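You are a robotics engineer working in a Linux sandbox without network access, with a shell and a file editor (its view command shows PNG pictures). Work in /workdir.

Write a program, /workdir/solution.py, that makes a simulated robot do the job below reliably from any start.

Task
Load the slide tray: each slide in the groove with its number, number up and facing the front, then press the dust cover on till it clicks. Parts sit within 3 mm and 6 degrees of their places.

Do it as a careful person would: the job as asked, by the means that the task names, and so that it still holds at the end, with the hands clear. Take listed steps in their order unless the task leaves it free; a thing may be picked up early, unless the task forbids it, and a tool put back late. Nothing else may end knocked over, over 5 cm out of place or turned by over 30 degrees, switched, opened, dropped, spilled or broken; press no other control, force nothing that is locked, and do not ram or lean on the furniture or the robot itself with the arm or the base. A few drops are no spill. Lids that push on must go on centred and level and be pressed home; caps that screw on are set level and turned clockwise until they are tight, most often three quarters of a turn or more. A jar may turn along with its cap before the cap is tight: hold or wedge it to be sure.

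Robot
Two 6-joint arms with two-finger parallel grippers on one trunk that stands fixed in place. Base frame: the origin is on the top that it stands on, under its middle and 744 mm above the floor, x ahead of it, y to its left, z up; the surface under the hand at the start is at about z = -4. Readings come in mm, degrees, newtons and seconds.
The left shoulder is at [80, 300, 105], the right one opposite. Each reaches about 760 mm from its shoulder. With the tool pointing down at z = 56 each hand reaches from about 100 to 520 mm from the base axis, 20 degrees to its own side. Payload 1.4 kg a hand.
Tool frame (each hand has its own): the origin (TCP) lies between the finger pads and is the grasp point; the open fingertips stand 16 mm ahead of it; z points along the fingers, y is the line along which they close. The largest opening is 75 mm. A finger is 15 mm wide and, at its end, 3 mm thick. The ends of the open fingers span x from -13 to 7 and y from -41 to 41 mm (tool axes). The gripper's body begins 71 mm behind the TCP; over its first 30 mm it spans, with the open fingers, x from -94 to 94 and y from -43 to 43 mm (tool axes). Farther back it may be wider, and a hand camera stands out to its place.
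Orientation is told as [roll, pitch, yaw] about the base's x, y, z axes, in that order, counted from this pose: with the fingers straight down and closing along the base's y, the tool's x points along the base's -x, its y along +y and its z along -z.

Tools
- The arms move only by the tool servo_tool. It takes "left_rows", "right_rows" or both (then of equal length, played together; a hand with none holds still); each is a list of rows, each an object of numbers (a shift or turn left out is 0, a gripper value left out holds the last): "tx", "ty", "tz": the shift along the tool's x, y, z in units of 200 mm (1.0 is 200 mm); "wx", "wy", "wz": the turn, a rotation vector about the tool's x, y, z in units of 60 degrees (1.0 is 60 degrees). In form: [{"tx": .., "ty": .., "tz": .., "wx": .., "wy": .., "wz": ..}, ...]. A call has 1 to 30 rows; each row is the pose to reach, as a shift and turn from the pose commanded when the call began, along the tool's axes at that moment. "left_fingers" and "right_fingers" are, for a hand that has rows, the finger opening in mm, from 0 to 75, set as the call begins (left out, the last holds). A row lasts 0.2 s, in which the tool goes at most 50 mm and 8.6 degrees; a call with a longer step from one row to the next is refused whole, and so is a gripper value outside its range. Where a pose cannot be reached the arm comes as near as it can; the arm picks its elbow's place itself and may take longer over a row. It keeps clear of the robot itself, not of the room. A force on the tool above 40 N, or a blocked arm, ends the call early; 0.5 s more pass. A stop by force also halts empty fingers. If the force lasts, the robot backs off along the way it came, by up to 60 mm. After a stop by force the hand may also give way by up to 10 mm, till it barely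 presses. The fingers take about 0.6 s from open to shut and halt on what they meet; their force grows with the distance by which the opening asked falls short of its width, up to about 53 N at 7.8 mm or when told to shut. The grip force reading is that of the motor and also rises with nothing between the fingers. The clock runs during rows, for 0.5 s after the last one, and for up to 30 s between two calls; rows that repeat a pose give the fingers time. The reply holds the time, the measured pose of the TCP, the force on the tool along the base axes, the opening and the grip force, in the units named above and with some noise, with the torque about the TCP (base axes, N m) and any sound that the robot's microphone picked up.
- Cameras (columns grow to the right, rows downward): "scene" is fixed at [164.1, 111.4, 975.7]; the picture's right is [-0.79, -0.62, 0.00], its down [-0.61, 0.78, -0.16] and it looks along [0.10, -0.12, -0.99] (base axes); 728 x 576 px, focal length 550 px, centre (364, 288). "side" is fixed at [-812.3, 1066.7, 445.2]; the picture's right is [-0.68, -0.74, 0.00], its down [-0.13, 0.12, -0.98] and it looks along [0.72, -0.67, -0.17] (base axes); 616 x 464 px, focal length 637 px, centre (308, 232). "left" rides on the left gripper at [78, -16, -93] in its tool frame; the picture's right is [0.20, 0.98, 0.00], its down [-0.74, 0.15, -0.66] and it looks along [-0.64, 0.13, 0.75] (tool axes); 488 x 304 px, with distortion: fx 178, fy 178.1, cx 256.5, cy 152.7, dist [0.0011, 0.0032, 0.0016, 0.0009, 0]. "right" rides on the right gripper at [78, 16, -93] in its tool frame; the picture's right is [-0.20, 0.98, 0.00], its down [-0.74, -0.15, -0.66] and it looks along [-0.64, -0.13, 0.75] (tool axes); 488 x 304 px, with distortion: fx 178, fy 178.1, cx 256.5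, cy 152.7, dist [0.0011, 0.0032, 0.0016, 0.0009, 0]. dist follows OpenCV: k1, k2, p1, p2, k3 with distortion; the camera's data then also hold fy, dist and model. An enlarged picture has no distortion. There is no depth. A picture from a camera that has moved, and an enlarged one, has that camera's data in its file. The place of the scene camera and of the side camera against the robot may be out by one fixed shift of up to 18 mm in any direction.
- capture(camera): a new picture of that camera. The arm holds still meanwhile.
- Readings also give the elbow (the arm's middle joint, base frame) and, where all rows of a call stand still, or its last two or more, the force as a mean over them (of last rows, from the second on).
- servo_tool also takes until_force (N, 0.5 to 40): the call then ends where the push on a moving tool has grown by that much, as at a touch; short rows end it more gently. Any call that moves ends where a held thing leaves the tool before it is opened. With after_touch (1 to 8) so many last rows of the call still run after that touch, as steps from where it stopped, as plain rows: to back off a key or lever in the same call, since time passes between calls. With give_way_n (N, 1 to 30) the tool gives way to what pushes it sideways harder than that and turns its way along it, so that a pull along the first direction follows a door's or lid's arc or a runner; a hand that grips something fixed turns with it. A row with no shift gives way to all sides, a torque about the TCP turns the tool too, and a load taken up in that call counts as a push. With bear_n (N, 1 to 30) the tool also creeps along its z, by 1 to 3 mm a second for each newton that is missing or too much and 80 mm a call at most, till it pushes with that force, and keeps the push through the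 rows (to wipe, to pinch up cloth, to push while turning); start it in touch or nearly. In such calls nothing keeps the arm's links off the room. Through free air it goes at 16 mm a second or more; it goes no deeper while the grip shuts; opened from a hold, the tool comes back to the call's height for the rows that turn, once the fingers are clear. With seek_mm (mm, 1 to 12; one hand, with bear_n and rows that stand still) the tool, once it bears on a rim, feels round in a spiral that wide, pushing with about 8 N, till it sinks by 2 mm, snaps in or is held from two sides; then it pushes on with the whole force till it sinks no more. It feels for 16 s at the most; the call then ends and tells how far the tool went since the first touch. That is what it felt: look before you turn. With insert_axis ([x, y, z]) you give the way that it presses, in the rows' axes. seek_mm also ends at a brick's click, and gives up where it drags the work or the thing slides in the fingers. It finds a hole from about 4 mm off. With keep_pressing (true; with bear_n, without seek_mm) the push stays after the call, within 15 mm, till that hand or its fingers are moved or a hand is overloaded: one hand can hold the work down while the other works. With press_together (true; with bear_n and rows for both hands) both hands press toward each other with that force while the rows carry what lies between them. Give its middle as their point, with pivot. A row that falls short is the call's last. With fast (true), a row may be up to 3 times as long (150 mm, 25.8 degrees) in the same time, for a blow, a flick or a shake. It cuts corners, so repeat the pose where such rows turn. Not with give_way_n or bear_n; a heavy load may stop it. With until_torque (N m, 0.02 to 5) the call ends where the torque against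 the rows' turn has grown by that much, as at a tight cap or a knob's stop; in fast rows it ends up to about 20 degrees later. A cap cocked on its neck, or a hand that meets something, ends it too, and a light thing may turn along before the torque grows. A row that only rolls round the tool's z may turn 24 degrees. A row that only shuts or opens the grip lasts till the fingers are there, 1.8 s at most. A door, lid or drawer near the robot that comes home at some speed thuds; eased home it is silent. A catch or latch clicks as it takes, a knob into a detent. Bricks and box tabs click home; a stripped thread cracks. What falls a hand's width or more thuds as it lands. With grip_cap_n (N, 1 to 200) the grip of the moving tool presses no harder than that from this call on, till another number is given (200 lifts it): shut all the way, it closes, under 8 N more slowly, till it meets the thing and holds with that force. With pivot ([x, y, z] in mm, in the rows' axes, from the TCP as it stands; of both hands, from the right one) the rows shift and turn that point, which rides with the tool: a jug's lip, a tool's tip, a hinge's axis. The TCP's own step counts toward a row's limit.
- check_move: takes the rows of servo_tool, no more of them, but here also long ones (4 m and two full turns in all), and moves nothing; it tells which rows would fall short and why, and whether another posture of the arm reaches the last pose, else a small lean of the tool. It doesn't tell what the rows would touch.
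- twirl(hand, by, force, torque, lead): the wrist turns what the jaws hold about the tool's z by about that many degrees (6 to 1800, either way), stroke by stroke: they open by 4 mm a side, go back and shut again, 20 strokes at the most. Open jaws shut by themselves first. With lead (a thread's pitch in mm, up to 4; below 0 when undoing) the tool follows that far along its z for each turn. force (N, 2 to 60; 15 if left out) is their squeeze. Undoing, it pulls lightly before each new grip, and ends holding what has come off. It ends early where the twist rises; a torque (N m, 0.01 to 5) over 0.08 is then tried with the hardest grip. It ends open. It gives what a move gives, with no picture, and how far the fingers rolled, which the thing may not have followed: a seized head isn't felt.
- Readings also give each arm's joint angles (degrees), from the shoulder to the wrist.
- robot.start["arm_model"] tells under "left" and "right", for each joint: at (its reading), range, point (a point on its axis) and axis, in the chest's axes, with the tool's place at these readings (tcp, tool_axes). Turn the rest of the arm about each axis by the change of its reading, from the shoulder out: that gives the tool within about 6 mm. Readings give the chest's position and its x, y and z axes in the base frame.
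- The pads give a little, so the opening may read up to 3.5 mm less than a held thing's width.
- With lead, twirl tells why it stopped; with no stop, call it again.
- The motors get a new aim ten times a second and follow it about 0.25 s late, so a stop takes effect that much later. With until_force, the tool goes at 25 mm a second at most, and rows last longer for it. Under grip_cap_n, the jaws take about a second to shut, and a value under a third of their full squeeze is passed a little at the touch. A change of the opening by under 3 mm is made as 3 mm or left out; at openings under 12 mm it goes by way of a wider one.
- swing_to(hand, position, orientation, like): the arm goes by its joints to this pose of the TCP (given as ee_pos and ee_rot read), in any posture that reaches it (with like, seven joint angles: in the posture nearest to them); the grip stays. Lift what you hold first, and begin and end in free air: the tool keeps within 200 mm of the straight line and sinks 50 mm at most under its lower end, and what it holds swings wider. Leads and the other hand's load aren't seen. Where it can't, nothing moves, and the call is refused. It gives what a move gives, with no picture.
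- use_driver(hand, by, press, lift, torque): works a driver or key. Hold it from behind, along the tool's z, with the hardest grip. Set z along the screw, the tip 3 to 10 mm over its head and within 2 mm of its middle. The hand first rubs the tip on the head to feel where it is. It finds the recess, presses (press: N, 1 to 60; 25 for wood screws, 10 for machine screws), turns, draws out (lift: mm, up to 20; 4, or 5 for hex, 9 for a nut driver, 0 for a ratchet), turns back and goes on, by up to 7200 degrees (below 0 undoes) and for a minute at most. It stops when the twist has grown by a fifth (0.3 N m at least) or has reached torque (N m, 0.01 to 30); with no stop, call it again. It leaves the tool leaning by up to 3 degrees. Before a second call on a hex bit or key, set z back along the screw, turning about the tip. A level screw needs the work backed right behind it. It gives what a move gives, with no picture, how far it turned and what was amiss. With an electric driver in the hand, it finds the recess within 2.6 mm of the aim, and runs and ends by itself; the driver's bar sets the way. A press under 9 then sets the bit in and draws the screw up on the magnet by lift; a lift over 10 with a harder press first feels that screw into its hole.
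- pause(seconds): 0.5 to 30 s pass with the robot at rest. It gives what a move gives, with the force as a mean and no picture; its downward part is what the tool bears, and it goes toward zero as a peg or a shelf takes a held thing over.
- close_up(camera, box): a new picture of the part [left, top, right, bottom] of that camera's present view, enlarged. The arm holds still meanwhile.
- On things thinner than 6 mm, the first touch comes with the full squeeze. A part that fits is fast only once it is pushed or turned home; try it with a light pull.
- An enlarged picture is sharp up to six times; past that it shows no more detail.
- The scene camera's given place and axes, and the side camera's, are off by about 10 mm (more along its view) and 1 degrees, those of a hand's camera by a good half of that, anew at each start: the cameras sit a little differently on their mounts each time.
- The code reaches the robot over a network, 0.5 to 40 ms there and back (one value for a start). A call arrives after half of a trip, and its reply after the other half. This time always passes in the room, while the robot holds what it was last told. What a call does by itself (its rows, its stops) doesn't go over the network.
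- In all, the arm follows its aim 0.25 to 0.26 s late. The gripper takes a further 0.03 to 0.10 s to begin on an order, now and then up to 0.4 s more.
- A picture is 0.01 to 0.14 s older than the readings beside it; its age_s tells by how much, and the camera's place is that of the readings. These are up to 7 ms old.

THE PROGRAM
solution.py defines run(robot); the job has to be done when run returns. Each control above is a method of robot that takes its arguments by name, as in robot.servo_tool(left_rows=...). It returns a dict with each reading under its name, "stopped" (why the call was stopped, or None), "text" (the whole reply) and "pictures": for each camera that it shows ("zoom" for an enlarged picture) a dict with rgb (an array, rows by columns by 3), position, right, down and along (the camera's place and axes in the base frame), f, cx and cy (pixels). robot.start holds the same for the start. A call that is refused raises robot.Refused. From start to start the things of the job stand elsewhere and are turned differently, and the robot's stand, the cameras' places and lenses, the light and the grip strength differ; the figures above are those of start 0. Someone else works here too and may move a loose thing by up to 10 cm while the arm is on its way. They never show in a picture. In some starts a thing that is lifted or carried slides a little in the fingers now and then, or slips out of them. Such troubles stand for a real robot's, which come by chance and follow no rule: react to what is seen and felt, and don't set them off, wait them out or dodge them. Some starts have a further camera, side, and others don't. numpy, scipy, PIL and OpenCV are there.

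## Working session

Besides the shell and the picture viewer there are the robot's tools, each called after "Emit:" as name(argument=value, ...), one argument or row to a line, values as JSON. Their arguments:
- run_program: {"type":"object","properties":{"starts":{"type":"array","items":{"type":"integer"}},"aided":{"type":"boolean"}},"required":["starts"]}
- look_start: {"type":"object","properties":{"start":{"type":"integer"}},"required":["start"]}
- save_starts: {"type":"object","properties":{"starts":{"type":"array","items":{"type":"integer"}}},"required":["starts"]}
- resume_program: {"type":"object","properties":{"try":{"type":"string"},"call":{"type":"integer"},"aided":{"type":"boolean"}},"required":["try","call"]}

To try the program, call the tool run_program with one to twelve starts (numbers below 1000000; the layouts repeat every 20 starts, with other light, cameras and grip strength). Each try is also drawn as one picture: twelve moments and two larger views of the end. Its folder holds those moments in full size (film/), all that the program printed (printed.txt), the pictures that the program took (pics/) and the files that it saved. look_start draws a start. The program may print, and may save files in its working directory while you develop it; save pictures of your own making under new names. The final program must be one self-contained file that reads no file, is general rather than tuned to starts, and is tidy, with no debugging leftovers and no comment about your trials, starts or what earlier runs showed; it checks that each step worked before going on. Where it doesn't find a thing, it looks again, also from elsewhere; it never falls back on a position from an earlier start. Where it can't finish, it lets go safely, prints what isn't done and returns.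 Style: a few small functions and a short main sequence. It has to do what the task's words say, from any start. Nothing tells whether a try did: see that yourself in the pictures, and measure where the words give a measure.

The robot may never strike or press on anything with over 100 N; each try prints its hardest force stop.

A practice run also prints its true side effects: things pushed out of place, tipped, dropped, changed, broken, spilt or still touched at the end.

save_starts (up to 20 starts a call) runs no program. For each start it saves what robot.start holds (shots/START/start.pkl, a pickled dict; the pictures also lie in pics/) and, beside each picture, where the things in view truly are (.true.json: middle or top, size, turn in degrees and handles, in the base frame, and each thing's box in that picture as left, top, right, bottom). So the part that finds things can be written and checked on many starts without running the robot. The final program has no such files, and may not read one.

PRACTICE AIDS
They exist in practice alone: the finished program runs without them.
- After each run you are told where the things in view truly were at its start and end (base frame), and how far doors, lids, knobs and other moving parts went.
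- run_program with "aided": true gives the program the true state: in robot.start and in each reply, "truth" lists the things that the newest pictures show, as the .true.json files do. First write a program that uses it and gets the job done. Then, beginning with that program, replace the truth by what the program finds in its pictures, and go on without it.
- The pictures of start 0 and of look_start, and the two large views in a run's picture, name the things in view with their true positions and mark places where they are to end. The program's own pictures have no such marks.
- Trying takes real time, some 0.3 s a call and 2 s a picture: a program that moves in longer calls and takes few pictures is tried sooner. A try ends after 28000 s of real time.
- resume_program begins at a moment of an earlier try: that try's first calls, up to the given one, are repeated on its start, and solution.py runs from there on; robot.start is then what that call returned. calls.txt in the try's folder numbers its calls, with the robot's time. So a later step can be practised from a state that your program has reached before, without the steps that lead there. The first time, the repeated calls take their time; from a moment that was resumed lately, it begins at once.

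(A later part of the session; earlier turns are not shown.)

```bash
cd /workdir; python3 -c "
import json,pickle
for s in range(20):
    d=pickle.load(open(f'shots/{s}/start.pkl','rb'))
    T={}
    for c in d['pictures']:
        for t in json.load(open(f'shots/{s}/pics/000_{c}.true.json'))['things']: T[t['name']]=t
    print('==',s,list(d['pictures']),d['pictures']['scene']['position'],d['pictures']['scene']['along'],d['pictures']['scene']['f'],d['left_ee_pos'],d['right_ee_pos'], d['pictures']['left']['f'])
    for n,t in T.items(): print('  ',n,t['centre'],t['size'],t['yaw'],t['tilt'],{k:v for k,v in t.items() if k not in ('name','centre','size','yaw','tilt','box','foot_top_z')})
"; python3 -c "
import cv2,scipy,numpy,PIL;print(cv2.__version__,scipy.__version__,numpy.__version__,PIL.__version__)"; python3 -c "import torch"; python3 -c "import sklearn"; python3 -c "import matplotlib"; find / -name "*.ttf" -o -name "*.otf" 2>/dev/null | head; which gcc g++ cc
```

```text
== 0 ['scene', 'right', 'left', 'side'] [164.1 111.4 975.7] [ 0.0961 -0.1223 -0.9878] 549.5 [396.6, 296.8, 116.7] [396.6, -296.5, 121.6] 178.0
   red slide [425.0, 223.0, 29.0] [50.0, 3.0, 50.0] -88.0 0 {}
   yellow slide [274.0, -124.0, 29.0] [50.0, 3.0, 50.0] -88.0 0 {}
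   blue slide [350.0, 220.0, 29.0] [50.0, 3.0, 50.0] -88.0 0 {}
   white slide [356.0, -280.0, 29.0] [50.0, 3.0, 50.0] -88.0 0 {}
   green slide [281.0, -284.0, 29.0] [50.0, 3.0, 50.0] -88.0 0 {}
   orange slide [353.0, 140.0, 29.0] [50.0, 3.0, 50.0] -88.0 0 {}
   purple slide [349.0, -121.0, 29.0] [50.0, 3.0, 50.0] -88.0 0 {}
   grey slide [428.0, 143.0, 29.0] [50.0, 3.0, 50.0] -88.0 0 {}
   pink slide [352.0, -201.0, 29.0] [50.0, 3.0, 50.0] -88.0 0 {}
   teal slide [347.0, 300.0, 29.0] [50.0, 3.0, 50.0] -88.0 0 {}
   brown slide [277.0, -204.0, 29.0] [50.0, 3.0, 50.0] -88.0 0 {}
   dust cover [432.0, -197.0, 32.0] [65.0, 193.0, 56.0] 2.0 0 {}
   slide tray [324.0, 8.0, 19.0] [96.0, 204.0, 31.0] -88.0 0 {}
   slide tray board [324.0, 8.0, 7.0] [860.0, 290.0, 22.0] -88.0 0 {}
   slide tray leaflet [590.0, 18.0, 128.0] [420.0, 193.0, 265.0] -89.0 0 {}
   juice pan [273.0, 342.0, -230.0] [150.0, 173.0, 22.0] -88.0 0 {}
== 1 ['scene', 'right', 'left', 'side'] [146.4  27.2 981. ] [ 0.1743 -0.0954 -0.9801] 693.6 [396.7, 296.4, 125.1] [393.9, -296.4, 125.8] 178.0
   red slide [484.0, 142.0, 24.0] [50.0, 3.0, 50.0] -94.0 0 {}
   yellow slide [298.0, -187.0, 24.0] [50.0, 3.0, 50.0] -94.0 0 {}
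   blue slide [410.0, 147.0, 24.0] [50.0, 3.0, 50.0] -94.0 0 {}
   white slide [362.0, -351.0, 24.0] [50.0, 3.0, 50.0] -94.0 0 {}
   green slide [287.0, -346.0, 24.0] [50.0, 3.0, 50.0] -94.0 0 {}
   orange slide [404.0, 67.0, 24.0] [50.0, 3.0, 50.0] -94.0 0 {}
   purple slide [373.0, -192.0, 24.0] [50.0, 3.0, 50.0] -94.0 0 {}
   grey slide [479.0, 62.0, 24.0] [50.0, 3.0, 50.0] -94.0 0 {}
   pink slide [367.0, -271.0, 24.0] [50.0, 3.0, 50.0] -94.0 0 {}
   teal slide [415.0, 227.0, 24.0] [50.0, 3.0, 50.0] -94.0 0 {}
   brown slide [293.0, -267.0, 24.0] [50.0, 3.0, 50.0] -94.0 0 {}
   dust cover [447.0, -277.0, 27.0] [65.0, 193.0, 56.0] -4.0 0 {}
   slide tray [361.0, -61.0, 14.0] [96.0, 204.0, 31.0] -94.0 0 {}
   slide tray board [361.0, -61.0, 2.0] [860.0, 290.0, 22.0] -94.0 0 {}
   slide tray leaflet [630.0, -78.0, 124.0] [420.0, 193.0, 265.0] -96.0 0 {}
== 2 ['scene', 'right', 'left', 'side'] [ 79.3  20.6 954.5] [ 0.264  -0.0547 -0.963 ] 681.1 [397.3, 296.7, 122.8] [396.6, -296.7, 121.4] 178.0
   red slide [450.0, 195.0, 25.0] [50.0, 3.0, 50.0] -90.0 0 {}
   yellow slide [287.0, -146.0, 25.0] [50.0, 3.0, 50.0] -90.0 0 {}
   blue slide [375.0, 195.0, 25.0] [50.0, 3.0, 50.0] -90.0 0 {}
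   white slide [363.0, -306.0, 25.0] [50.0, 3.0, 50.0] -90.0 0 {}
   green slide [288.0, -306.0, 25.0] [50.0, 3.0, 50.0] -90.0 0 {}
   orange slide [376.0, 115.0, 25.0] [50.0, 3.0, 50.0] -90.0 0 {}
   purple slide [362.0, -146.0, 25.0] [50.0, 3.0, 50.0] -90.0 0 {}
   grey slide [451.0, 115.0, 25.0] [50.0, 3.0, 50.0] -90.0 0 {}
   pink slide [363.0, -226.0, 25.0] [50.0, 3.0, 50.0] -90.0 0 {}
   teal slide [375.0, 275.0, 25.0] [50.0, 3.0, 50.0] -90.0 0 {}
   brown slide [288.0, -226.0, 25.0] [50.0, 3.0, 50.0] -90.0 0 {}
   dust cover [443.0, -225.0, 28.0] [65.0, 193.0, 56.0] 0.0 0 {}
   slide tray [342.0, -16.0, 15.0] [96.0, 204.0, 31.0] -90.0 0 {}
   slide tray board [342.0, -16.0, 3.0] [860.0, 290.0, 22.0] -90.0 0 {}
   slide tray leaflet [613.0, 18.0, 124.0] [420.0, 193.0, 265.0] -90.0 0 {}
== 3 ['scene', 'right', 'left', 'side'] [140.6  15.9 975.8] [ 0.2004 -0.0548 -0.9782] 702.7 [396.6, 296.8, 114.5] [396.6, -296.6, 121.5] 178.0
   red slide [477.0, 169.0, 23.0] [50.0, 3.0, 50.0] -96.0 0 {}
   yellow slide [278.0, -152.0, 23.0] [50.0, 3.0, 50.0] -96.0 0 {}
   blue slide [403.0, 177.0, 23.0] [50.0, 3.0, 50.0] -96.0 0 {}
   white slide [337.0, -319.0, 23.0] [50.0, 3.0, 50.0] -96.0 0 {}
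   green slide [262.0, -312.0, 23.0] [50.0, 3.0, 50.0] -96.0 0 {}
   orange slide [394.0, 97.0, 23.0] [50.0, 3.0, 50.0] -96.0 0 {}
   purple slide [353.0, -160.0, 23.0] [50.0, 3.0, 50.0] -96.0 0 {}
   grey slide [469.0, 89.0, 23.0] [50.0, 3.0, 50.0] -96.0 0 {}
   pink slide [345.0, -240.0, 23.0] [50.0, 3.0, 50.0] -96.0 0 {}
   teal slide [411.0, 256.0, 23.0] [50.0, 3.0, 50.0] -96.0 0 {}
   brown slide [270.0, -232.0, 23.0] [50.0, 3.0, 50.0] -96.0 0 {}
   dust cover [424.0, -248.0, 26.0] [65.0, 193.0, 56.0] -6.0 0 {}
   slide tray [346.0, -29.0, 14.0] [96.0, 204.0, 31.0] -96.0 0 {}
   slide tray board [346.0, -29.0, 1.0] [860.0, 290.0, 22.0] -96.0 0 {}
   slide tray leaflet [607.0, -39.0, 123.0] [420.0, 193.0, 265.0] -97.0 0 {}
== 4 ['scene', 'right', 'left', 'side'] [   3.2  240.8 1274.8] [ 0.2566 -0.2521 -0.9331] 791.3 [395.8, 296.7, 116.4] [395.8, -296.5, 121.4] 178.0
   red slide [473.0, 167.0, 30.0] [50.0, 3.0, 50.0] -93.0 0 {}
   yellow slide [291.0, -164.0, 30.0] [50.0, 3.0, 50.0] -93.0 0 {}
   blue slide [398.0, 171.0, 30.0] [50.0, 3.0, 50.0] -93.0 0 {}
   white slide [358.0, -328.0, 30.0] [50.0, 3.0, 50.0] -93.0 0 {}
   green slide [283.0, -324.0, 30.0] [50.0, 3.0, 50.0] -93.0 0 {}
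   orange slide [394.0, 91.0, 30.0] [50.0, 3.0, 50.0] -93.0 0 {}
   purple slide [366.0, -168.0, 30.0] [50.0, 3.0, 50.0] -93.0 0 {}
   grey slide [469.0, 87.0, 30.0] [50.0, 3.0, 50.0] -93.0 0 {}
   pink slide [362.0, -248.0, 30.0] [50.0, 3.0, 50.0] -93.0 0 {}
   teal slide [402.0, 251.0, 30.0] [50.0, 3.0, 50.0] -93.0 0 {}
   brown slide [287.0, -244.0, 30.0] [50.0, 3.0, 50.0] -93.0 0 {}
   dust cover [442.0, -252.0, 33.0] [65.0, 193.0, 56.0] -3.0 0 {}
   slide tray [352.0, -37.0, 21.0] [96.0, 204.0, 31.0] -93.0 0 {}
   slide tray board [352.0, -37.0, 8.0] [860.0, 290.0, 22.0] -93.0 0 {}
   slide tray leaflet [626.0, -10.0, 130.0] [420.0, 193.0, 265.0] -95.0 0 {}
== 5 ['scene', 'right', 'left', 'side'] [ 34.9 -65.3 942.1] [ 0.2825  0.1513 -0.9473] 664.8 [396.3, 296.8, 116.1] [397.4, -296.9, 121.3] 178.0
   red slide [411.0, 274.0, 31.0] [50.0, 3.0, 50.0] -84.0 0 {}
   yellow slide [281.0, -81.0, 31.0] [50.0, 3.0, 50.0] -84.0 0 {}
   blue slide [336.0, 266.0, 31.0] [50.0, 3.0, 50.0] -84.0 0 {}
   white slide [372.0, -233.0, 31.0] [50.0, 3.0, 50.0] -84.0 0 {}
   green slide [297.0, -240.0, 31.0] [50.0, 3.0, 50.0] -84.0 0 {}
   orange slide [344.0, 187.0, 31.0] [50.0, 3.0, 50.0] -84.0 0 {}
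   purple slide [355.0, -73.0, 31.0] [50.0, 3.0, 50.0] -84.0 0 {}
   grey slide [419.0, 194.0, 31.0] [50.0, 3.0, 50.0] -84.0 0 {}
   pink slide [364.0, -153.0, 31.0] [50.0, 3.0, 50.0] -84.0 0 {}
   teal slide [328.0, 346.0, 31.0] [50.0, 3.0, 50.0] -84.0 0 {}
   brown slide [289.0, -161.0, 31.0] [50.0, 3.0, 50.0] -84.0 0 {}
   dust cover [443.0, -145.0, 34.0] [65.0, 193.0, 56.0] 6.0 0 {}
   slide tray [322.0, 54.0, 22.0] [96.0, 204.0, 31.0] -84.0 0 {}
   slide tray board [322.0, 54.0, 9.0] [860.0, 290.0, 22.0] -84.0 0 {}
   slide tray leaflet [596.0, -9.0, 131.0] [420.0, 193.0, 265.0] -86.0 0 {}
== 6 ['scene', 'right', 'left', 'side'] [221.9  -2.3 981.9] [ 0.1404 -0.0095 -0.99  ] 791.3 [396.8, 296.4, 116.3] [397.9, -296.8, 121.1] 178.0
   red slide [502.0, 239.0, 32.0] [50.0, 3.0, 50.0] -92.0 0 {}
   yellow slide [325.0, -95.0, 32.0] [50.0, 3.0, 50.0] -92.0 0 {}
   blue slide [427.0, 242.0, 32.0] [50.0, 3.0, 50.0] -92.0 0 {}
   white slide [395.0, -257.0, 32.0] [50.0, 3.0, 50.0] -92.0 0 {}
   green slide [320.0, -255.0, 32.0] [50.0, 3.0, 50.0] -92.0 0 {}
   orange slide [424.0, 162.0, 32.0] [50.0, 3.0, 50.0] -92.0 0 {}
   purple slide [400.0, -97.0, 32.0] [50.0, 3.0, 50.0] -92.0 0 {}
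   grey slide [499.0, 159.0, 32.0] [50.0, 3.0, 50.0] -92.0 0 {}
   pink slide [398.0, -177.0, 32.0] [50.0, 3.0, 50.0] -92.0 0 {}
   teal slide [430.0, 322.0, 32.0] [50.0, 3.0, 50.0] -92.0 0 {}
   brown slide [323.0, -175.0, 32.0] [50.0, 3.0, 50.0] -92.0 0 {}
   dust cover [478.0, -180.0, 35.0] [65.0, 193.0, 56.0] -2.0 0 {}
   slide tray [385.0, 33.0, 23.0] [96.0, 204.0, 31.0] -92.0 0 {}
   slide tray board [385.0, 33.0, 10.0] [860.0, 290.0, 22.0] -92.0 0 {}
   slide tray leaflet [645.0, 22.0, 132.0] [420.0, 193.0, 265.0] -92.0 0 {}
== 7 ['scene', 'right', 'left', 'side'] [ 99.4 108.1 946.1] [ 0.2894 -0.1708 -0.9419] 667.0 [398.1, 296.4, 112.0] [396.2, -296.8, 121.6] 178.0
   red slide [477.0, 197.0, 24.0] [50.0, 3.0, 50.0] -92.0 0 {}
   yellow slide [297.0, -135.0, 24.0] [50.0, 3.0, 50.0] -92.0 0 {}
   blue slide [402.0, 200.0, 24.0] [50.0, 3.0, 50.0] -92.0 0 {}
   white slide [366.0, -299.0, 24.0] [50.0, 3.0, 50.0] -92.0 0 {}
   green slide [291.0, -295.0, 24.0] [50.0, 3.0, 50.0] -92.0 0 {}
   orange slide [398.0, 120.0, 24.0] [50.0, 3.0, 50.0] -92.0 0 {}
   purple slide [372.0, -139.0, 24.0] [50.0, 3.0, 50.0] -92.0 0 {}
   grey slide [473.0, 117.0, 24.0] [50.0, 3.0, 50.0] -92.0 0 {}
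   pink slide [369.0, -219.0, 24.0] [50.0, 3.0, 50.0] -92.0 0 {}
   teal slide [405.0, 280.0, 24.0] [50.0, 3.0, 50.0] -92.0 0 {}
   brown slide [294.0, -215.0, 24.0] [50.0, 3.0, 50.0] -92.0 0 {}
   dust cover [449.0, -222.0, 27.0] [65.0, 193.0, 56.0] -2.0 0 {}
   slide tray [358.0, -8.0, 15.0] [96.0, 204.0, 31.0] -92.0 0 {}
   slide tray board [358.0, -8.0, 2.0] [860.0, 290.0, 22.0] -92.0 0 {}
   slide tray leaflet [632.0, -13.0, 124.0] [420.0, 193.0, 265.0] -93.0 0 {}
== 8 ['scene', 'right', 'left', 'side'] [ 106.7 -101.5  947.9] [ 0.2684  0.1891 -0.9446] 754.3 [396.3, 296.9, 116.6] [397.0, -296.4, 121.5] 178.0
   red slide [462.0, 226.0, 27.0] [50.0, 3.0, 50.0] -84.0 0 {}
   yellow slide [334.0, -129.0, 27.0] [50.0, 3.0, 50.0] -84.0 0 {}
   blue slide [387.0, 218.0, 27.0] [50.0, 3.0, 50.0] -84.0 0 {}
   white slide [425.0, -281.0, 27.0] [50.0, 3.0, 50.0] -84.0 0 {}
   green slide [351.0, -288.0, 27.0] [50.0, 3.0, 50.0] -84.0 0 {}
   orange slide [396.0, 139.0, 27.0] [50.0, 3.0, 50.0] -84.0 0 {}
   purple slide [408.0, -121.0, 27.0] [50.0, 3.0, 50.0] -84.0 0 {}
   grey slide [470.0, 147.0, 27.0] [50.0, 3.0, 50.0] -84.0 0 {}
   pink slide [417.0, -201.0, 27.0] [50.0, 3.0, 50.0] -84.0 0 {}
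   teal slide [379.0, 298.0, 27.0] [50.0, 3.0, 50.0] -84.0 0 {}
   brown slide [342.0, -209.0, 27.0] [50.0, 3.0, 50.0] -84.0 0 {}
   dust cover [496.0, -193.0, 30.0] [65.0, 193.0, 56.0] 6.0 0 {}
   slide tray [375.0, 6.0, 18.0] [96.0, 204.0, 31.0] -84.0 0 {}
   slide tray board [375.0, 6.0, 5.0] [860.0, 290.0, 22.0] -84.0 0 {}
   slide tray leaflet [649.0, 32.0, 127.0] [420.0, 193.0, 265.0] -84.0 0 {}
== 9 ['scene', 'right', 'left', 'side'] [153.   84.2 963.3] [ 0.2159 -0.1594 -0.9633] 666.1 [398.2, 296.6, 116.2] [397.8, -296.9, 121.0] 178.0
   red slide [478.0, 185.0, 25.0] [50.0, 3.0, 50.0] -95.0 0 {}
   yellow slide [283.0, -140.0, 25.0] [50.0, 3.0, 50.0] -95.0 0 {}
   blue slide [403.0, 191.0, 25.0] [50.0, 3.0, 50.0] -95.0 0 {}
   white slide [344.0, -306.0, 25.0] [50.0, 3.0, 50.0] -95.0 0 {}
   green slide [269.0, -299.0, 25.0] [50.0, 3.0, 50.0] -95.0 0 {}
   orange slide [396.0, 111.0, 25.0] [50.0, 3.0, 50.0] -95.0 0 {}
   purple slide [358.0, -146.0, 25.0] [50.0, 3.0, 50.0] -95.0 0 {}
   grey slide [471.0, 105.0, 25.0] [50.0, 3.0, 50.0] -95.0 0 {}
   pink slide [351.0, -226.0, 25.0] [50.0, 3.0, 50.0] -95.0 0 {}
   teal slide [410.0, 271.0, 25.0] [50.0, 3.0, 50.0] -95.0 0 {}
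   brown slide [276.0, -219.0, 25.0] [50.0, 3.0, 50.0] -95.0 0 {}
   dust cover [431.0, -233.0, 28.0] [65.0, 193.0, 56.0] -5.0 0 {}
   slide tray [350.0, -15.0, 15.0] [96.0, 204.0, 31.0] -95.0 0 {}
   slide tray board [350.0, -15.0, 3.0] [860.0, 290.0, 22.0] -95.0 0 {}
   slide tray leaflet [623.0, -71.0, 124.0] [420.0, 193.0, 265.0] -94.0 0 {}
== 10 ['scene', 'right', 'left', 'side'] [ 61.7 -87.1 949.4] [ 0.2657  0.1297 -0.9553] 674.0 [397.6, 297.0, 119.8] [394.6, -296.8, 122.9] 178.0
   red slide [435.0, 232.0, 28.0] [50.0, 3.0, 50.0] -87.0 0 {}
   yellow slide [291.0, -117.0, 28.0] [50.0, 3.0, 50.0] -87.0 0 {}
   blue slide [361.0, 227.0, 28.0] [50.0, 3.0, 50.0] -87.0 0 {}
   white slide [375.0, -273.0, 28.0] [50.0, 3.0, 50.0] -87.0 0 {}
   green slide [300.0, -277.0, 28.0] [50.0, 3.0, 50.0] -87.0 0 {}
   orange slide [365.0, 148.0, 28.0] [50.0, 3.0, 50.0] -87.0 0 {}
   purple slide [366.0, -113.0, 28.0] [50.0, 3.0, 50.0] -87.0 0 {}
   grey slide [440.0, 152.0, 28.0] [50.0, 3.0, 50.0] -87.0 0 {}
   pink slide [371.0, -193.0, 28.0] [50.0, 3.0, 50.0] -87.0 0 {}
   teal slide [356.0, 307.0, 28.0] [50.0, 3.0, 50.0] -87.0 0 {}
   brown slide [296.0, -197.0, 28.0] [50.0, 3.0, 50.0] -87.0 0 {}
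   dust cover [450.0, -188.0, 31.0] [65.0, 193.0, 56.0] 3.0 0 {}
   slide tray [338.0, 16.0, 18.0] [96.0, 204.0, 31.0] -87.0 0 {}
   slide tray board [338.0, 16.0, 6.0] [860.0, 290.0, 22.0] -87.0 0 {}
   slide tray leaflet [603.0, 25.0, 128.0] [420.0, 193.0, 265.0] -88.0 0 {}
== 11 ['scene', 'right', 'left', 'side'] [3.332e+02 9.000e-01 9.876e+02] [-0.0857 -0.0141 -0.9962] 750.6 [396.1, 296.4, 117.2] [395.5, -296.5, 122.4] 178.0
   red slide [444.0, 231.0, 28.0] [50.0, 3.0, 50.0] -95.0 0 {}
   yellow slide [251.0, -94.0, 28.0] [50.0, 3.0, 50.0] -95.0 0 {}
   blue slide [369.0, 238.0, 28.0] [50.0, 3.0, 50.0] -95.0 0 {}
   white slide [312.0, -259.0, 28.0] [50.0, 3.0, 50.0] -95.0 0 {}
   green slide [238.0, -253.0, 28.0] [50.0, 3.0, 50.0] -95.0 0 {}
   orange slide [363.0, 158.0, 28.0] [50.0, 3.0, 50.0] -95.0 0 {}
   purple slide [326.0, -100.0, 28.0] [50.0, 3.0, 50.0] -95.0 0 {}
   grey slide [437.0, 151.0, 28.0] [50.0, 3.0, 50.0] -95.0 0 {}
   pink slide [319.0, -180.0, 28.0] [50.0, 3.0, 50.0] -95.0 0 {}
   teal slide [376.0, 317.0, 28.0] [50.0, 3.0, 50.0] -95.0 0 {}
   brown slide [244.0, -173.0, 28.0] [50.0, 3.0, 50.0] -95.0 0 {}
   dust cover [399.0, -186.0, 31.0] [65.0, 193.0, 56.0] -5.0 0 {}
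   slide tray [317.0, 31.0, 19.0] [96.0, 204.0, 31.0] -95.0 0 {}
   slide tray board [317.0, 31.0, 6.0] [860.0, 290.0, 22.0] -95.0 0 {}
   slide tray leaflet [578.0, -42.0, 128.0] [420.0, 193.0, 265.0] -95.0 0 {}
== 12 ['scene', 'right', 'left', 'side'] [-105.1   41.3 1245.9] [ 0.4029 -0.0611 -0.9132] 791.3 [397.1, 297.0, 116.9] [395.9, -296.6, 121.8] 178.0
   red slide [513.0, 197.0, 28.0] [50.0, 3.0, 50.0] -95.0 0 {}
   yellow slide [319.0, -128.0, 28.0] [50.0, 3.0, 50.0] -95.0 0 {}
   blue slide [438.0, 203.0, 28.0] [50.0, 3.0, 50.0] -95.0 0 {}
   white slide [380.0, -294.0, 28.0] [50.0, 3.0, 50.0] -95.0 0 {}
   green slide [305.0, -287.0, 28.0] [50.0, 3.0, 50.0] -95.0 0 {}
   orange slide [431.0, 123.0, 28.0] [50.0, 3.0, 50.0] -95.0 0 {}
   purple slide [394.0, -134.0, 28.0] [50.0, 3.0, 50.0] -95.0 0 {}
   grey slide [506.0, 117.0, 28.0] [50.0, 3.0, 50.0] -95.0 0 {}
   pink slide [387.0, -214.0, 28.0] [50.0, 3.0, 50.0] -95.0 0 {}
   teal slide [445.0, 283.0, 28.0] [50.0, 3.0, 50.0] -95.0 0 {}
   brown slide [312.0, -208.0, 28.0] [50.0, 3.0, 50.0] -95.0 0 {}
   dust cover [467.0, -221.0, 31.0] [65.0, 193.0, 56.0] -5.0 0 {}
   slide tray [385.0, -3.0, 19.0] [96.0, 204.0, 31.0] -95.0 0 {}
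   slide tray board [385.0, -3.0, 6.0] [860.0, 290.0, 22.0] -95.0 0 {}
   slide tray leaflet [657.0, -55.0, 128.0] [420.0, 193.0, 265.0] -95.0 0 {}
== 13 ['scene', 'right', 'left', 'side'] [ 290.1   16.6 1022. ] [-0.0506 -0.0962 -0.9941] 526.3 [396.2, 296.8, 116.7] [395.5, -296.8, 121.7] 178.0
   red slide [422.0, 110.0, 28.0] [50.0, 3.0, 50.0] -91.0 0 {}
   yellow slide [252.0, -228.0, 28.0] [50.0, 3.0, 50.0] -91.0 0 {}
   blue slide [347.0, 111.0, 28.0] [50.0, 3.0, 50.0] -91.0 0 {}
   white slide [325.0, -389.0, 28.0] [50.0, 3.0, 50.0] -91.0 0 {}
   green slide [250.0, -388.0, 28.0] [50.0, 3.0, 50.0] -91.0 0 {}
   orange slide [346.0, 31.0, 28.0] [50.0, 3.0, 50.0] -91.0 0 {}
   purple slide [327.0, -229.0, 28.0] [50.0, 3.0, 50.0] -91.0 0 {}
   grey slide [421.0, 30.0, 28.0] [50.0, 3.0, 50.0] -91.0 0 {}
   pink slide [326.0, -309.0, 28.0] [50.0, 3.0, 50.0] -91.0 0 {}
   teal slide [348.0, 191.0, 28.0] [50.0, 3.0, 50.0] -91.0 0 {}
   brown slide [251.0, -308.0, 28.0] [50.0, 3.0, 50.0] -91.0 0 {}
   dust cover [406.0, -310.0, 31.0] [65.0, 193.0, 56.0] -1.0 0 {}
   slide tray [309.0, -98.0, 18.0] [96.0, 204.0, 31.0] -91.0 0 {}
   slide tray board [309.0, -98.0, 6.0] [860.0, 290.0, 22.0] -91.0 0 {}
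   slide tray leaflet [573.0, -78.0, 127.0] [420.0, 193.0, 265.0] -91.0 0 {}
== 14 ['scene', 'right', 'left', 'side'] [  2.  -54.5 938.3] [ 0.337   0.0649 -0.9393] 737.9 [396.2, 296.4, 116.6] [397.7, -296.5, 121.3] 178.0
   red slide [454.0, 206.0, 29.0] [50.0, 3.0, 50.0] -96.0 0 {}
   yellow slide [256.0, -116.0, 29.0] [50.0, 3.0, 50.0] -96.0 0 {}
   blue slide [379.0, 214.0, 29.0] [50.0, 3.0, 50.0] -96.0 0 {}
   white slide [315.0, -283.0, 29.0] [50.0, 3.0, 50.0] -96.0 0 {}
   green slide [240.0, -275.0, 29.0] [50.0, 3.0, 50.0] -96.0 0 {}
   orange slide [371.0, 134.0, 29.0] [50.0, 3.0, 50.0] -96.0 0 {}
   purple slide [331.0, -123.0, 29.0] [50.0, 3.0, 50.0] -96.0 0 {}
   grey slide [446.0, 127.0, 29.0] [50.0, 3.0, 50.0] -96.0 0 {}
   pink slide [323.0, -203.0, 29.0] [50.0, 3.0, 50.0] -96.0 0 {}
   teal slide [387.0, 293.0, 29.0] [50.0, 3.0, 50.0] -96.0 0 {}
   brown slide [248.0, -196.0, 29.0] [50.0, 3.0, 50.0] -96.0 0 {}
   dust cover [402.0, -211.0, 32.0] [65.0, 193.0, 56.0] -6.0 0 {}
   slide tray [324.0, 8.0, 20.0] [96.0, 204.0, 31.0] -96.0 0 {}
   slide tray board [324.0, 8.0, 7.0] [860.0, 290.0, 22.0] -96.0 0 {}
   slide tray leaflet [593.0, -7.0, 129.0] [420.0, 193.0, 265.0] -96.0 0 {}
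== 15 ['scene', 'right', 'left', 'side'] [ 59.2   2.  948.1] [ 0.3183 -0.0278 -0.9476] 703.6 [396.4, 296.5, 116.8] [396.6, -296.4, 121.4] 178.0
   red slide [459.0, 200.0, 29.0] [50.0, 3.0, 50.0] -89.0 0 {}
   yellow slide [300.0, -143.0, 29.0] [50.0, 3.0, 50.0] -89.0 0 {}
   blue slide [384.0, 198.0, 29.0] [50.0, 3.0, 50.0] -89.0 0 {}
   white slide [377.0, -302.0, 29.0] [50.0, 3.0, 50.0] -89.0 0 {}
   green slide [302.0, -303.0, 29.0] [50.0, 3.0, 50.0] -89.0 0 {}
   orange slide [386.0, 118.0, 29.0] [50.0, 3.0, 50.0] -89.0 0 {}
   purple slide [375.0, -142.0, 29.0] [50.0, 3.0, 50.0] -89.0 0 {}
   grey slide [461.0, 120.0, 29.0] [50.0, 3.0, 50.0] -89.0 0 {}
   pink slide [376.0, -222.0, 29.0] [50.0, 3.0, 50.0] -89.0 0 {}
   teal slide [383.0, 278.0, 29.0] [50.0, 3.0, 50.0] -89.0 0 {}
   brown slide [301.0, -223.0, 29.0] [50.0, 3.0, 50.0] -89.0 0 {}
   dust cover [456.0, -221.0, 32.0] [65.0, 193.0, 56.0] 1.0 0 {}
   slide tray [353.0, -12.0, 20.0] [96.0, 204.0, 31.0] -89.0 0 {}
   slide tray board [353.0, -12.0, 7.0] [860.0, 290.0, 22.0] -89.0 0 {}
   slide tray leaflet [626.0, 47.0, 129.0] [420.0, 193.0, 265.0] -90.0 0 {}
   intake strainer [522.0, 181.0, -223.0] [131.0, 130.0, 35.0] -89.0 0 {}
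== 16 ['scene', 'right', 'left', 'side'] [  92.2 -110.2  932.1] [ 0.2395  0.1925 -0.9516] 609.0 [395.8, 296.7, 116.5] [397.4, -296.5, 121.3] 178.0
   red slide [450.0, 264.0, 24.0] [50.0, 3.0, 50.0] -86.0 0 {}
   yellow slide [308.0, -86.0, 24.0] [50.0, 3.0, 50.0] -86.0 0 {}
   blue slide [376.0, 259.0, 24.0] [50.0, 3.0, 50.0] -86.0 0 {}
   white slide [393.0, -241.0, 24.0] [50.0, 3.0, 50.0] -86.0 0 {}
   green slide [318.0, -246.0, 24.0] [50.0, 3.0, 50.0] -86.0 0 {}
   orange slide [381.0, 179.0, 24.0] [50.0, 3.0, 50.0] -86.0 0 {}
   purple slide [382.0, -81.0, 24.0] [50.0, 3.0, 50.0] -86.0 0 {}
   grey slide [456.0, 184.0, 24.0] [50.0, 3.0, 50.0] -86.0 0 {}
   pink slide [388.0, -161.0, 24.0] [50.0, 3.0, 50.0] -86.0 0 {}
   teal slide [370.0, 339.0, 24.0] [50.0, 3.0, 50.0] -86.0 0 {}
   brown slide [313.0, -166.0, 24.0] [50.0, 3.0, 50.0] -86.0 0 {}
   dust cover [467.0, -156.0, 27.0] [65.0, 193.0, 56.0] 4.0 0 {}
   slide tray [354.0, 47.0, 15.0] [96.0, 204.0, 31.0] -86.0 0 {}
   slide tray board [354.0, 47.0, 2.0] [860.0, 290.0, 22.0] -86.0 0 {}
   slide tray leaflet [623.0, 67.0, 124.0] [420.0, 193.0, 265.0] -89.0 0 {}
   scrap tray [649.0, 267.0, -233.0] [130.0, 110.0, 25.0] -86.0 0 {}
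== 17 ['scene', 'right', 'left', 'side'] [129.2 -25.9 956.4] [ 0.2316  0.0174 -0.9726] 791.3 [395.7, 296.3, 116.2] [395.7, -296.4, 121.2] 178.0
   red slide [472.0, 248.0, 26.0] [50.0, 3.0, 50.0] -93.0 0 {}
   yellow slide [290.0, -83.0, 26.0] [50.0, 3.0, 50.0] -93.0 0 {}
   blue slide [397.0, 251.0, 26.0] [50.0, 3.0, 50.0] -93.0 0 {}
   white slide [356.0, -247.0, 26.0] [50.0, 3.0, 50.0] -93.0 0 {}
   green slide [281.0, -243.0, 26.0] [50.0, 3.0, 50.0] -93.0 0 {}
   orange slide [393.0, 172.0, 26.0] [50.0, 3.0, 50.0] -93.0 0 {}
   purple slide [364.0, -87.0, 26.0] [50.0, 3.0, 50.0] -93.0 0 {}
   grey slide [468.0, 168.0, 26.0] [50.0, 3.0, 50.0] -93.0 0 {}
   pink slide [360.0, -167.0, 26.0] [50.0, 3.0, 50.0] -93.0 0 {}
   teal slide [401.0, 331.0, 26.0] [50.0, 3.0, 50.0] -93.0 0 {}
   brown slide [285.0, -163.0, 26.0] [50.0, 3.0, 50.0] -93.0 0 {}
   dust cover [440.0, -171.0, 29.0] [65.0, 193.0, 56.0] -3.0 0 {}
   slide tray [351.0, 44.0, 17.0] [96.0, 204.0, 31.0] -93.0 0 {}
   slide tray board [351.0, 44.0, 4.0] [860.0, 290.0, 22.0] -93.0 0 {}
   slide tray leaflet [621.0, 92.0, 126.0] [420.0, 193.0, 265.0] -95.0 0 {}
   impeller [632.0, -302.0, -230.0] [76.0, 76.0, 28.0] -93.0 0 {}
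== 18 ['scene', 'right', 'left', 'side'] [227.6  83.7 993.2] [ 0.0023 -0.0888 -0.996 ] 573.6 [397.2, 296.6, 125.4] [396.2, -297.0, 121.2] 178.0
   red slide [448.0, 150.0, 24.0] [50.0, 3.0, 50.0] -97.0 0 {}
   yellow slide [243.0, -167.0, 24.0] [50.0, 3.0, 50.0] -97.0 0 {}
   blue slide [374.0, 159.0, 24.0] [50.0, 3.0, 50.0] -97.0 0 {}
   white slide [298.0, -335.0, 24.0] [50.0, 3.0, 50.0] -97.0 0 {}
   green slide [224.0, -326.0, 24.0] [50.0, 3.0, 50.0] -97.0 0 {}
   orange slide [364.0, 80.0, 24.0] [50.0, 3.0, 50.0] -97.0 0 {}
   purple slide [318.0, -176.0, 24.0] [50.0, 3.0, 50.0] -97.0 0 {}
   grey slide [438.0, 71.0, 24.0] [50.0, 3.0, 50.0] -97.0 0 {}
   pink slide [308.0, -256.0, 24.0] [50.0, 3.0, 50.0] -97.0 0 {}
   teal slide [383.0, 239.0, 24.0] [50.0, 3.0, 50.0] -97.0 0 {}
   brown slide [234.0, -247.0, 24.0] [50.0, 3.0, 50.0] -97.0 0 {}
   dust cover [387.0, -265.0, 27.0] [65.0, 193.0, 56.0] -7.0 0 {}
   slide tray leaflet [574.0, -85.0, 124.0] [420.0, 193.0, 265.0] -96.0 0 {}
   slide tray [313.0, -45.0, 15.0] [96.0, 204.0, 31.0] -97.0 0 {}
   slide tray board [313.0, -45.0, 2.0] [860.0, 290.0, 22.0] -97.0 0 {}
== 19 ['scene', 'right', 'left', 'side'] [ 136.8 -100.3  944.6] [ 0.2416  0.119  -0.9631] 616.1 [396.9, 296.6, 116.9] [396.8, -296.8, 121.7] 178.0
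   red slide [499.0, 245.0, 29.0] [50.0, 3.0, 50.0] -94.0 0 {}
   yellow slide [313.0, -84.0, 29.0] [50.0, 3.0, 50.0] -94.0 0 {}
   blue slide [424.0, 250.0, 29.0] [50.0, 3.0, 50.0] -94.0 0 {}
   white slide [378.0, -248.0, 29.0] [50.0, 3.0, 50.0] -94.0 0 {}
   green slide [303.0, -243.0, 29.0] [50.0, 3.0, 50.0] -94.0 0 {}
   orange slide [419.0, 170.0, 29.0] [50.0, 3.0, 50.0] -94.0 0 {}
   purple slide [388.0, -88.0, 29.0] [50.0, 3.0, 50.0] -94.0 0 {}
   grey slide [494.0, 165.0, 29.0] [50.0, 3.0, 50.0] -94.0 0 {}
   pink slide [383.0, -168.0, 29.0] [50.0, 3.0, 50.0] -94.0 0 {}
   teal slide [429.0, 330.0, 29.0] [50.0, 3.0, 50.0] -94.0 0 {}
   brown slide [308.0, -164.0, 29.0] [50.0, 3.0, 50.0] -94.0 0 {}
   dust cover [463.0, -173.0, 32.0] [65.0, 193.0, 56.0] -4.0 0 {}
   slide tray [376.0, 43.0, 19.0] [96.0, 204.0, 31.0] -94.0 0 {}
   slide tray board [376.0, 43.0, 7.0] [860.0, 290.0, 22.0] -94.0 0 {}
   slide tray leaflet [642.0, 15.0, 128.0] [420.0, 193.0, 265.0] -92.0 0 {}
4.12.0 1.16.1 2.3.5 12.3.0
  File "<string>", line 1, in <module>
    import torch
ModuleNotFoundError: No module named 'torch'
Traceback (most recent call last):
  File "<string>", line 1, in <module>
    import sklearn
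ModuleNotFoundError: No module named 'sklearn'
Traceback (most recent call last):
  File "<string>", line 1, in <module>
    import matplotlib
ModuleNotFoundError: No module named 'matplotlib'
which: no gcc in (/usr/local/sbin:/usr/local/bin:/usr/sbin:/usr/bin:/sbin:/bin)
which: no g++ in (/usr/local/sbin:/usr/local/bin:/usr/sbin:/usr/bin:/sbin:/bin)
which: no cc in (/usr/local/sbin:/usr/local/bin:/usr/sbin:/usr/bin:/sbin:/bin)
```

```bash
cd /workdir; mkdir -p v; python3 -c "
import pickle,numpy as np,cv2
for k in range(2):
  ims=[pickle.load(open(f'shots/{s}/start.pkl','rb'))['pictures']['scene']['rgb'] for s in range(k*6,k*6+6)]
  print([i.shape for i in ims])
  ims=[cv2.resize(i,(728,576)) for i in ims]
  cv2.imwrite(f'v/m{k}.png',np.vstack([np.hstack(ims[:3]),np.hstack(ims[3:])])[...,::-1])
"
```

```text
[(576, 728, 3), (576, 728, 3), (576, 728, 3), (576, 728, 3), (576, 728, 3), (576, 728, 3)]
[(576, 728, 3), (576, 728, 3), (576, 728, 3), (576, 728, 3), (576, 728, 3), (576, 728, 3)]
```

View /workdir/v/m0.png

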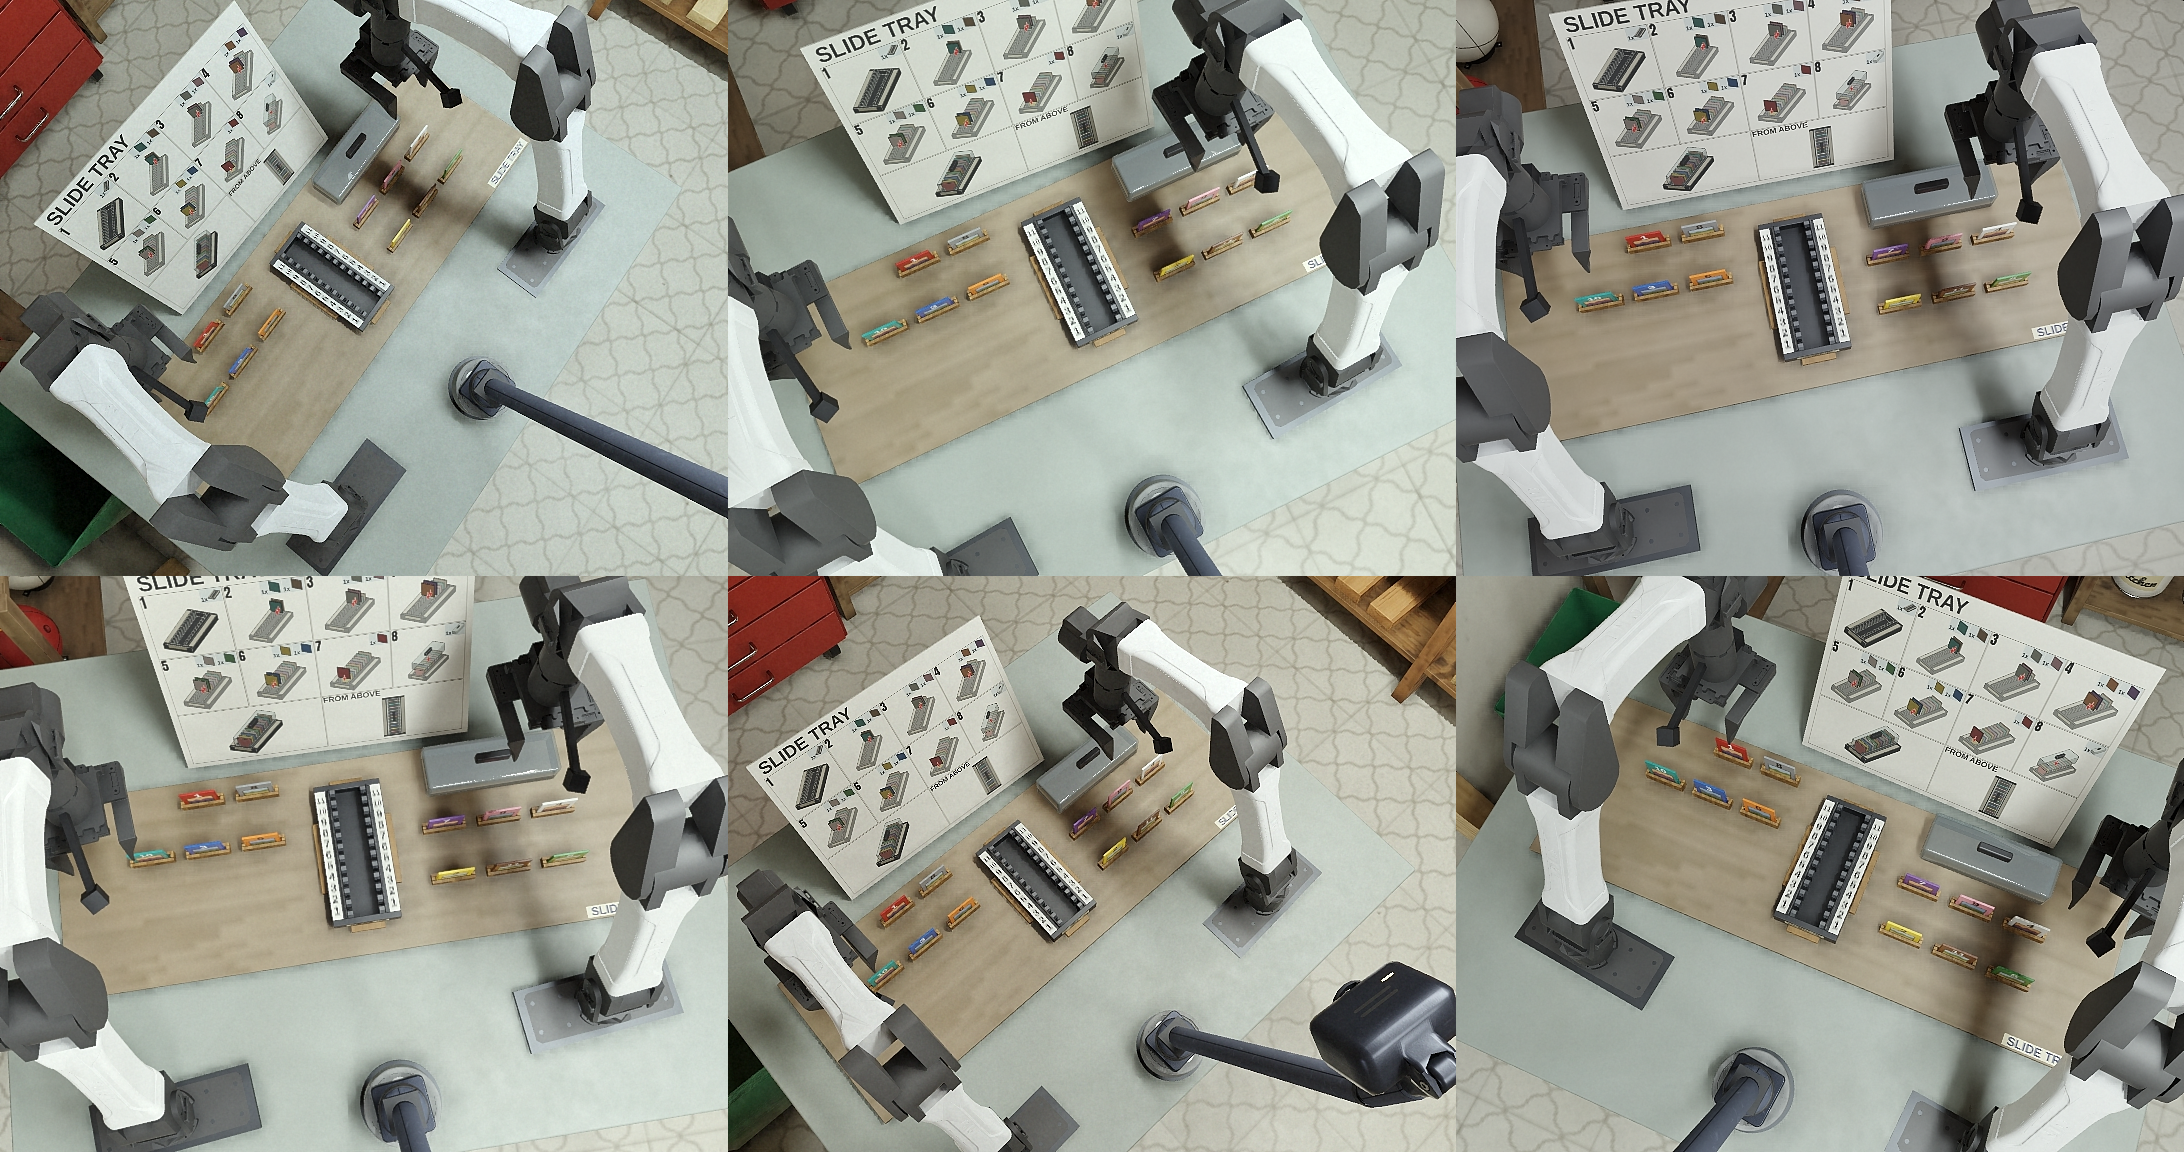

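```bash
cd /workdir; python3 -c "
import json,pickle,numpy as np
R={}
for s in range(20):
    T={t['name']:t for t in json.load(open(f'shots/{s}/pics/000_scene.true.json'))['things']}
    for c in ('left','right','side'):
        T.update({t['name']:t for t in json.load(open(f'shots/{s}/pics/000_{c}.true.json'))['things']})
    o=np.array(T['slide tray']['centre']); a=np.radians(T['slide tray']['yaw']+90)
    M=np.array([[np.cos(a),np.sin(a),0],[-np.sin(a),np.cos(a),0],[0,0,1]])
    for n,t in T.items(): R.setdefault(n,[]).append(M@(np.array(t['centre'])-o))
for n,v in R.items(): print(n,np.round(np.mean(v,0),1),np.round(np.std(v,0),1))
"
cat > solution.py <<'E'
import numpy as np
def proj(p,X):
    d=np.array(X,float)-p['position']; z=d@p['along']
    return np.array([p['cx']+p['f']*(d@p['right'])/z,p['cy']+p['f']*(d@p['down'])/z])
def run(robot):
    s=robot.start
    print(type(s['truth']), str(s['truth'])[:1500])
    def cu(cam,X,w,h):
        u,v=proj(s['pictures'][cam],X)
        r=robot.close_up(camera=cam,box=[int(u-w),int(v-h),int(u+w),int(v+h)])
        print({k:(v if k!='rgb' else v.shape) for k,v in r['pictures']['zoom'].items()}, list(r['pictures']), r.get('time'))
        return r
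    cu('scene',[342,-16,15],90,75)
    cu('scene',[280,-16,15],45,36)
    cu('scene',[443,-225,28],80,64)
    cu('scene',[410,170,28],80,64)
    cu('scene',[613,18,124],170,130)
    r=cu('side',[342,-16,15],50,38)
    print(r['text'])
    r=robot.close_up(camera='left',box=[100,20,300,150])
    print({k:(v if k!='rgb' else v.shape) for k,v in r['pictures']['zoom'].items()})
    r=robot.servo_tool(left_rows=[{'tx':.1*i,'ty':-.1*i} for i in range(1,7)],left_fingers=20)
    print(r['text'], list(r), list(r['pictures']))
    r=robot.capture(camera='left')
    print(r['text'], list(r), list(r['pictures']))
    r=robot.close_up(camera='left',box=[0,0,488,304])
    print({k:(v if k!='rgb' else v.shape) for k,v in r['pictures']['zoom'].items()})
E
```

```text
red slide [109.6 210.2   9.4] [1.  0.5 0.5]
yellow slide [ -54.8 -130.1    9.4] [0.6 0.5 0.5]
blue slide [ 34.7 210.    9.4] [1.1 0.6 0.5]
white slide [  20.5 -290.1    9.4] [1.1 0.5 0.5]
green slide [ -54.6 -290.     9.4] [1.1 0.4 0.5]
orange slide [ 34.7 130.1   9.4] [0.7 0.5 0.5]
purple slide [  20.2 -129.9    9.4] [0.7 0.3 0.5]
grey slide [109.8 130.2   9.4] [0.7 0.6 0.5]
pink slide [  20.4 -210.1    9.4] [0.8 0.3 0.5]
teal slide [ 34.5 290.1   9.4] [1.2 0.5 0.5]
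brown slide [ -54.7 -210.2    9.4] [0.9 0.5 0.5]
dust cover [ 100.3 -209.8   12.4] [0.8 0.6 0.5]
slide tray [0. 0. 0.] [0. 0. 0.]
slide tray board [  0.    0.  -12.6] [0.  0.  0.5]
slide tray leaflet [268.7   1.3 109.1] [ 4.8 34.3  0.3]
juice pan [ -39.3  335.6 -249. ] [0. 0. 0.]
intake strainer [ 172.3  190.  -243. ] [0. 0. 0.]
scrap tray [ 309.6  198.9 -248. ] [0. 0. 0.]
impeller [ 298.7 -330.8 -247. ] [0. 0. 0.]
```

Emit:
run_program(
  starts=[2],
  aided=true,
)

```text
start 2: the program crashed; ended at 0 s after 5 calls; force stops 0; side effects: none; picture: runs/002_start2/film.png
truly, at the start (base frame, mm): red slide middle [450.0, 195.0, 25.0], turned -90.0 degrees; yellow slide middle [287.0, -146.0, 25.0], turned -90.0 degrees; blue slide middle [375.0, 195.0, 25.0], turned -90.0 degrees; white slide middle [363.0, -306.0, 25.0], turned -90.0 degrees; green slide middle [288.0, -306.0, 25.0], turned -90.0 degrees; orange slide middle [376.0, 115.0, 25.0], turned -90.0 degrees; purple slide middle [362.0, -146.0, 25.0], turned -90.0 degrees; grey slide middle [451.0, 115.0, 25.0], turned -90.0 degrees; pink slide middle [363.0, -226.0, 25.0], turned -90.0 degrees; teal slide middle [375.0, 275.0, 25.0], turned -90.0 degrees; brown slide middle [288.0, -226.0, 25.0], turned -90.0 degrees; dust cover middle [443.0, -225.0, 28.0], turned 0.0 degrees; slide tray middle [342.0, -16.0, 15.0], turned -90.0 degrees; slide tray board middle [342.0, -16.0, 3.0], turned -90.0 degrees; slide tray leaflet middle [613.0, 18.0, 124.0], turned -90.0 degrees
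truly, at the end (base frame, mm): red slide middle [450.0, 195.0, 25.0], turned -90.0 degrees; yellow slide middle [287.0, -146.0, 25.0], turned -90.0 degrees; blue slide middle [375.0, 195.0, 25.0], turned -90.0 degrees; white slide middle [363.0, -306.0, 25.0], turned -90.0 degrees; green slide middle [288.0, -306.0, 25.0], turned -90.0 degrees; orange slide middle [376.0, 115.0, 25.0], turned -90.0 degrees; purple slide middle [362.0, -146.0, 25.0], turned -90.0 degrees; grey slide middle [451.0, 115.0, 25.0], turned -90.0 degrees; pink slide middle [363.0, -226.0, 25.0], turned -90.0 degrees; teal slide middle [375.0, 275.0, 25.0], turned -90.0 degrees; brown slide middle [288.0, -226.0, 25.0], turned -90.0 degrees; dust cover middle [443.0, -225.0, 28.0], turned 0.0 degrees; slide tray middle [342.0, -16.0, 15.0], turned -90.0 degrees; slide tray board middle [342.0, -16.0, 3.0], turned -90.0 degrees; slide tray leaflet middle [613.0, 18.0, 124.0], turned -90.0 degrees
: 0, 'foot_top_z': [0.0, 50.0]}, {'name': 'purple slide', 'centre': [362.0, -146.0, 25.0], 'size': [50.0, 3.0, 50.0], 'yaw': -90.0, 'tilt': 0, 'foot_top_z': [0.0, 50.0]}, {'name': 'grey slide', 'centre': [451.0, 115.0, 25.0], 'size': [50.0, 3.0, 50.0], 'yaw': -90.0, 'tilt': 0, 'foot_top_z': [0.0, 50.0]}, {'name': 'pink slide', 'centre': [363.0, -226.0, 25.0], 'size': [50.0, 3.0, 50.0], 'yaw': -90.0, 'tilt': 0, 'foot_top_z': [0.0, 50.0]}, {'name': 'teal slide', 'centre': [375.0, 275.0, 25.0], 'size': [50.0, 3.0, 50.0], 'yaw': -90.0, 'tilt': 0, 'foot_top_z': [0.0, 50.0]}, {'name': 'brown slide', 'centre': [288.0, -226.0, 25.0], 'size': [50.0, 3.0, 50.0], 'yaw': -90.0, 'tilt': 0, 'foot_top_z': [0.0, 50.0]}, 
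{'position': array([ 79.3,  20.6, 954.5]), 'right': array([-0.203 , -0.9792,  0.    ]), 'down': array([-0.9429,  0.1955, -0.2696]), 'along': array([ 0.264 , -0.0547, -0.963 ]), 'f': 2615.4, 'cx': 413.9, 'cy': 295.7, 'age_s': 0.097, 'rgb': (576, 728, 3)} ['zoom'] None
{'position': array([ 79.3,  20.6, 954.5]), 'right': array([-0.203 , -0.9792,  0.    ]), 'down': array([-0.9429,  0.1955, -0.2696]), 'along': array([ 0.264 , -0.0547, -0.963 ]), 'f': 5448.8, 'cx': 396.0, 'cy': -32.0, 'age_s': 0.094, 'rgb': (576, 728, 3)} ['zoom'] None
{'position': array([ 79.3,  20.6, 954.5]), 'right': array([-0.203 , -0.9792,  0.    ]), 'down': array([-0.9429,  0.1955, -0.2696]), 'along': array([ 0.264 , -0.0547, -0.963 ]), 'f': 3065.0, 'cx': -144.5, 'cy': 720.0, 'age_s': 0.09, 'rgb': (576, 728, 3)} ['zoom'] None
{'position': array([ 79.3,  20.6, 954.5]), 'right': array([-0.203 , -0.9792,  0.    ]), 'down': array([-0.9429,  0.1955, -0.2696]), 'along': array([ 0.264 , -0.0547, -0.963 ]), 'f': 3065.0, 'cx': 1039.0, 'cy': 396.0, 'age_s': 0.077, 'rgb': (576, 728, 3)} ['zoom'] None
Traceback (most recent call last):
  File "solution.py", line 17, in run
    cu('scene',[613,18,124],170,130)
    ~~^^^^^^^^^^^^^^^^^^^^^^^^^^^^^^
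  File "solution.py", line 10, in cu
    r=robot.close_up(camera=cam,box=[int(u-w),int(v-h),int(u+w),int(v+h)])
Refused: -44 is not a number from 0 to 576
```

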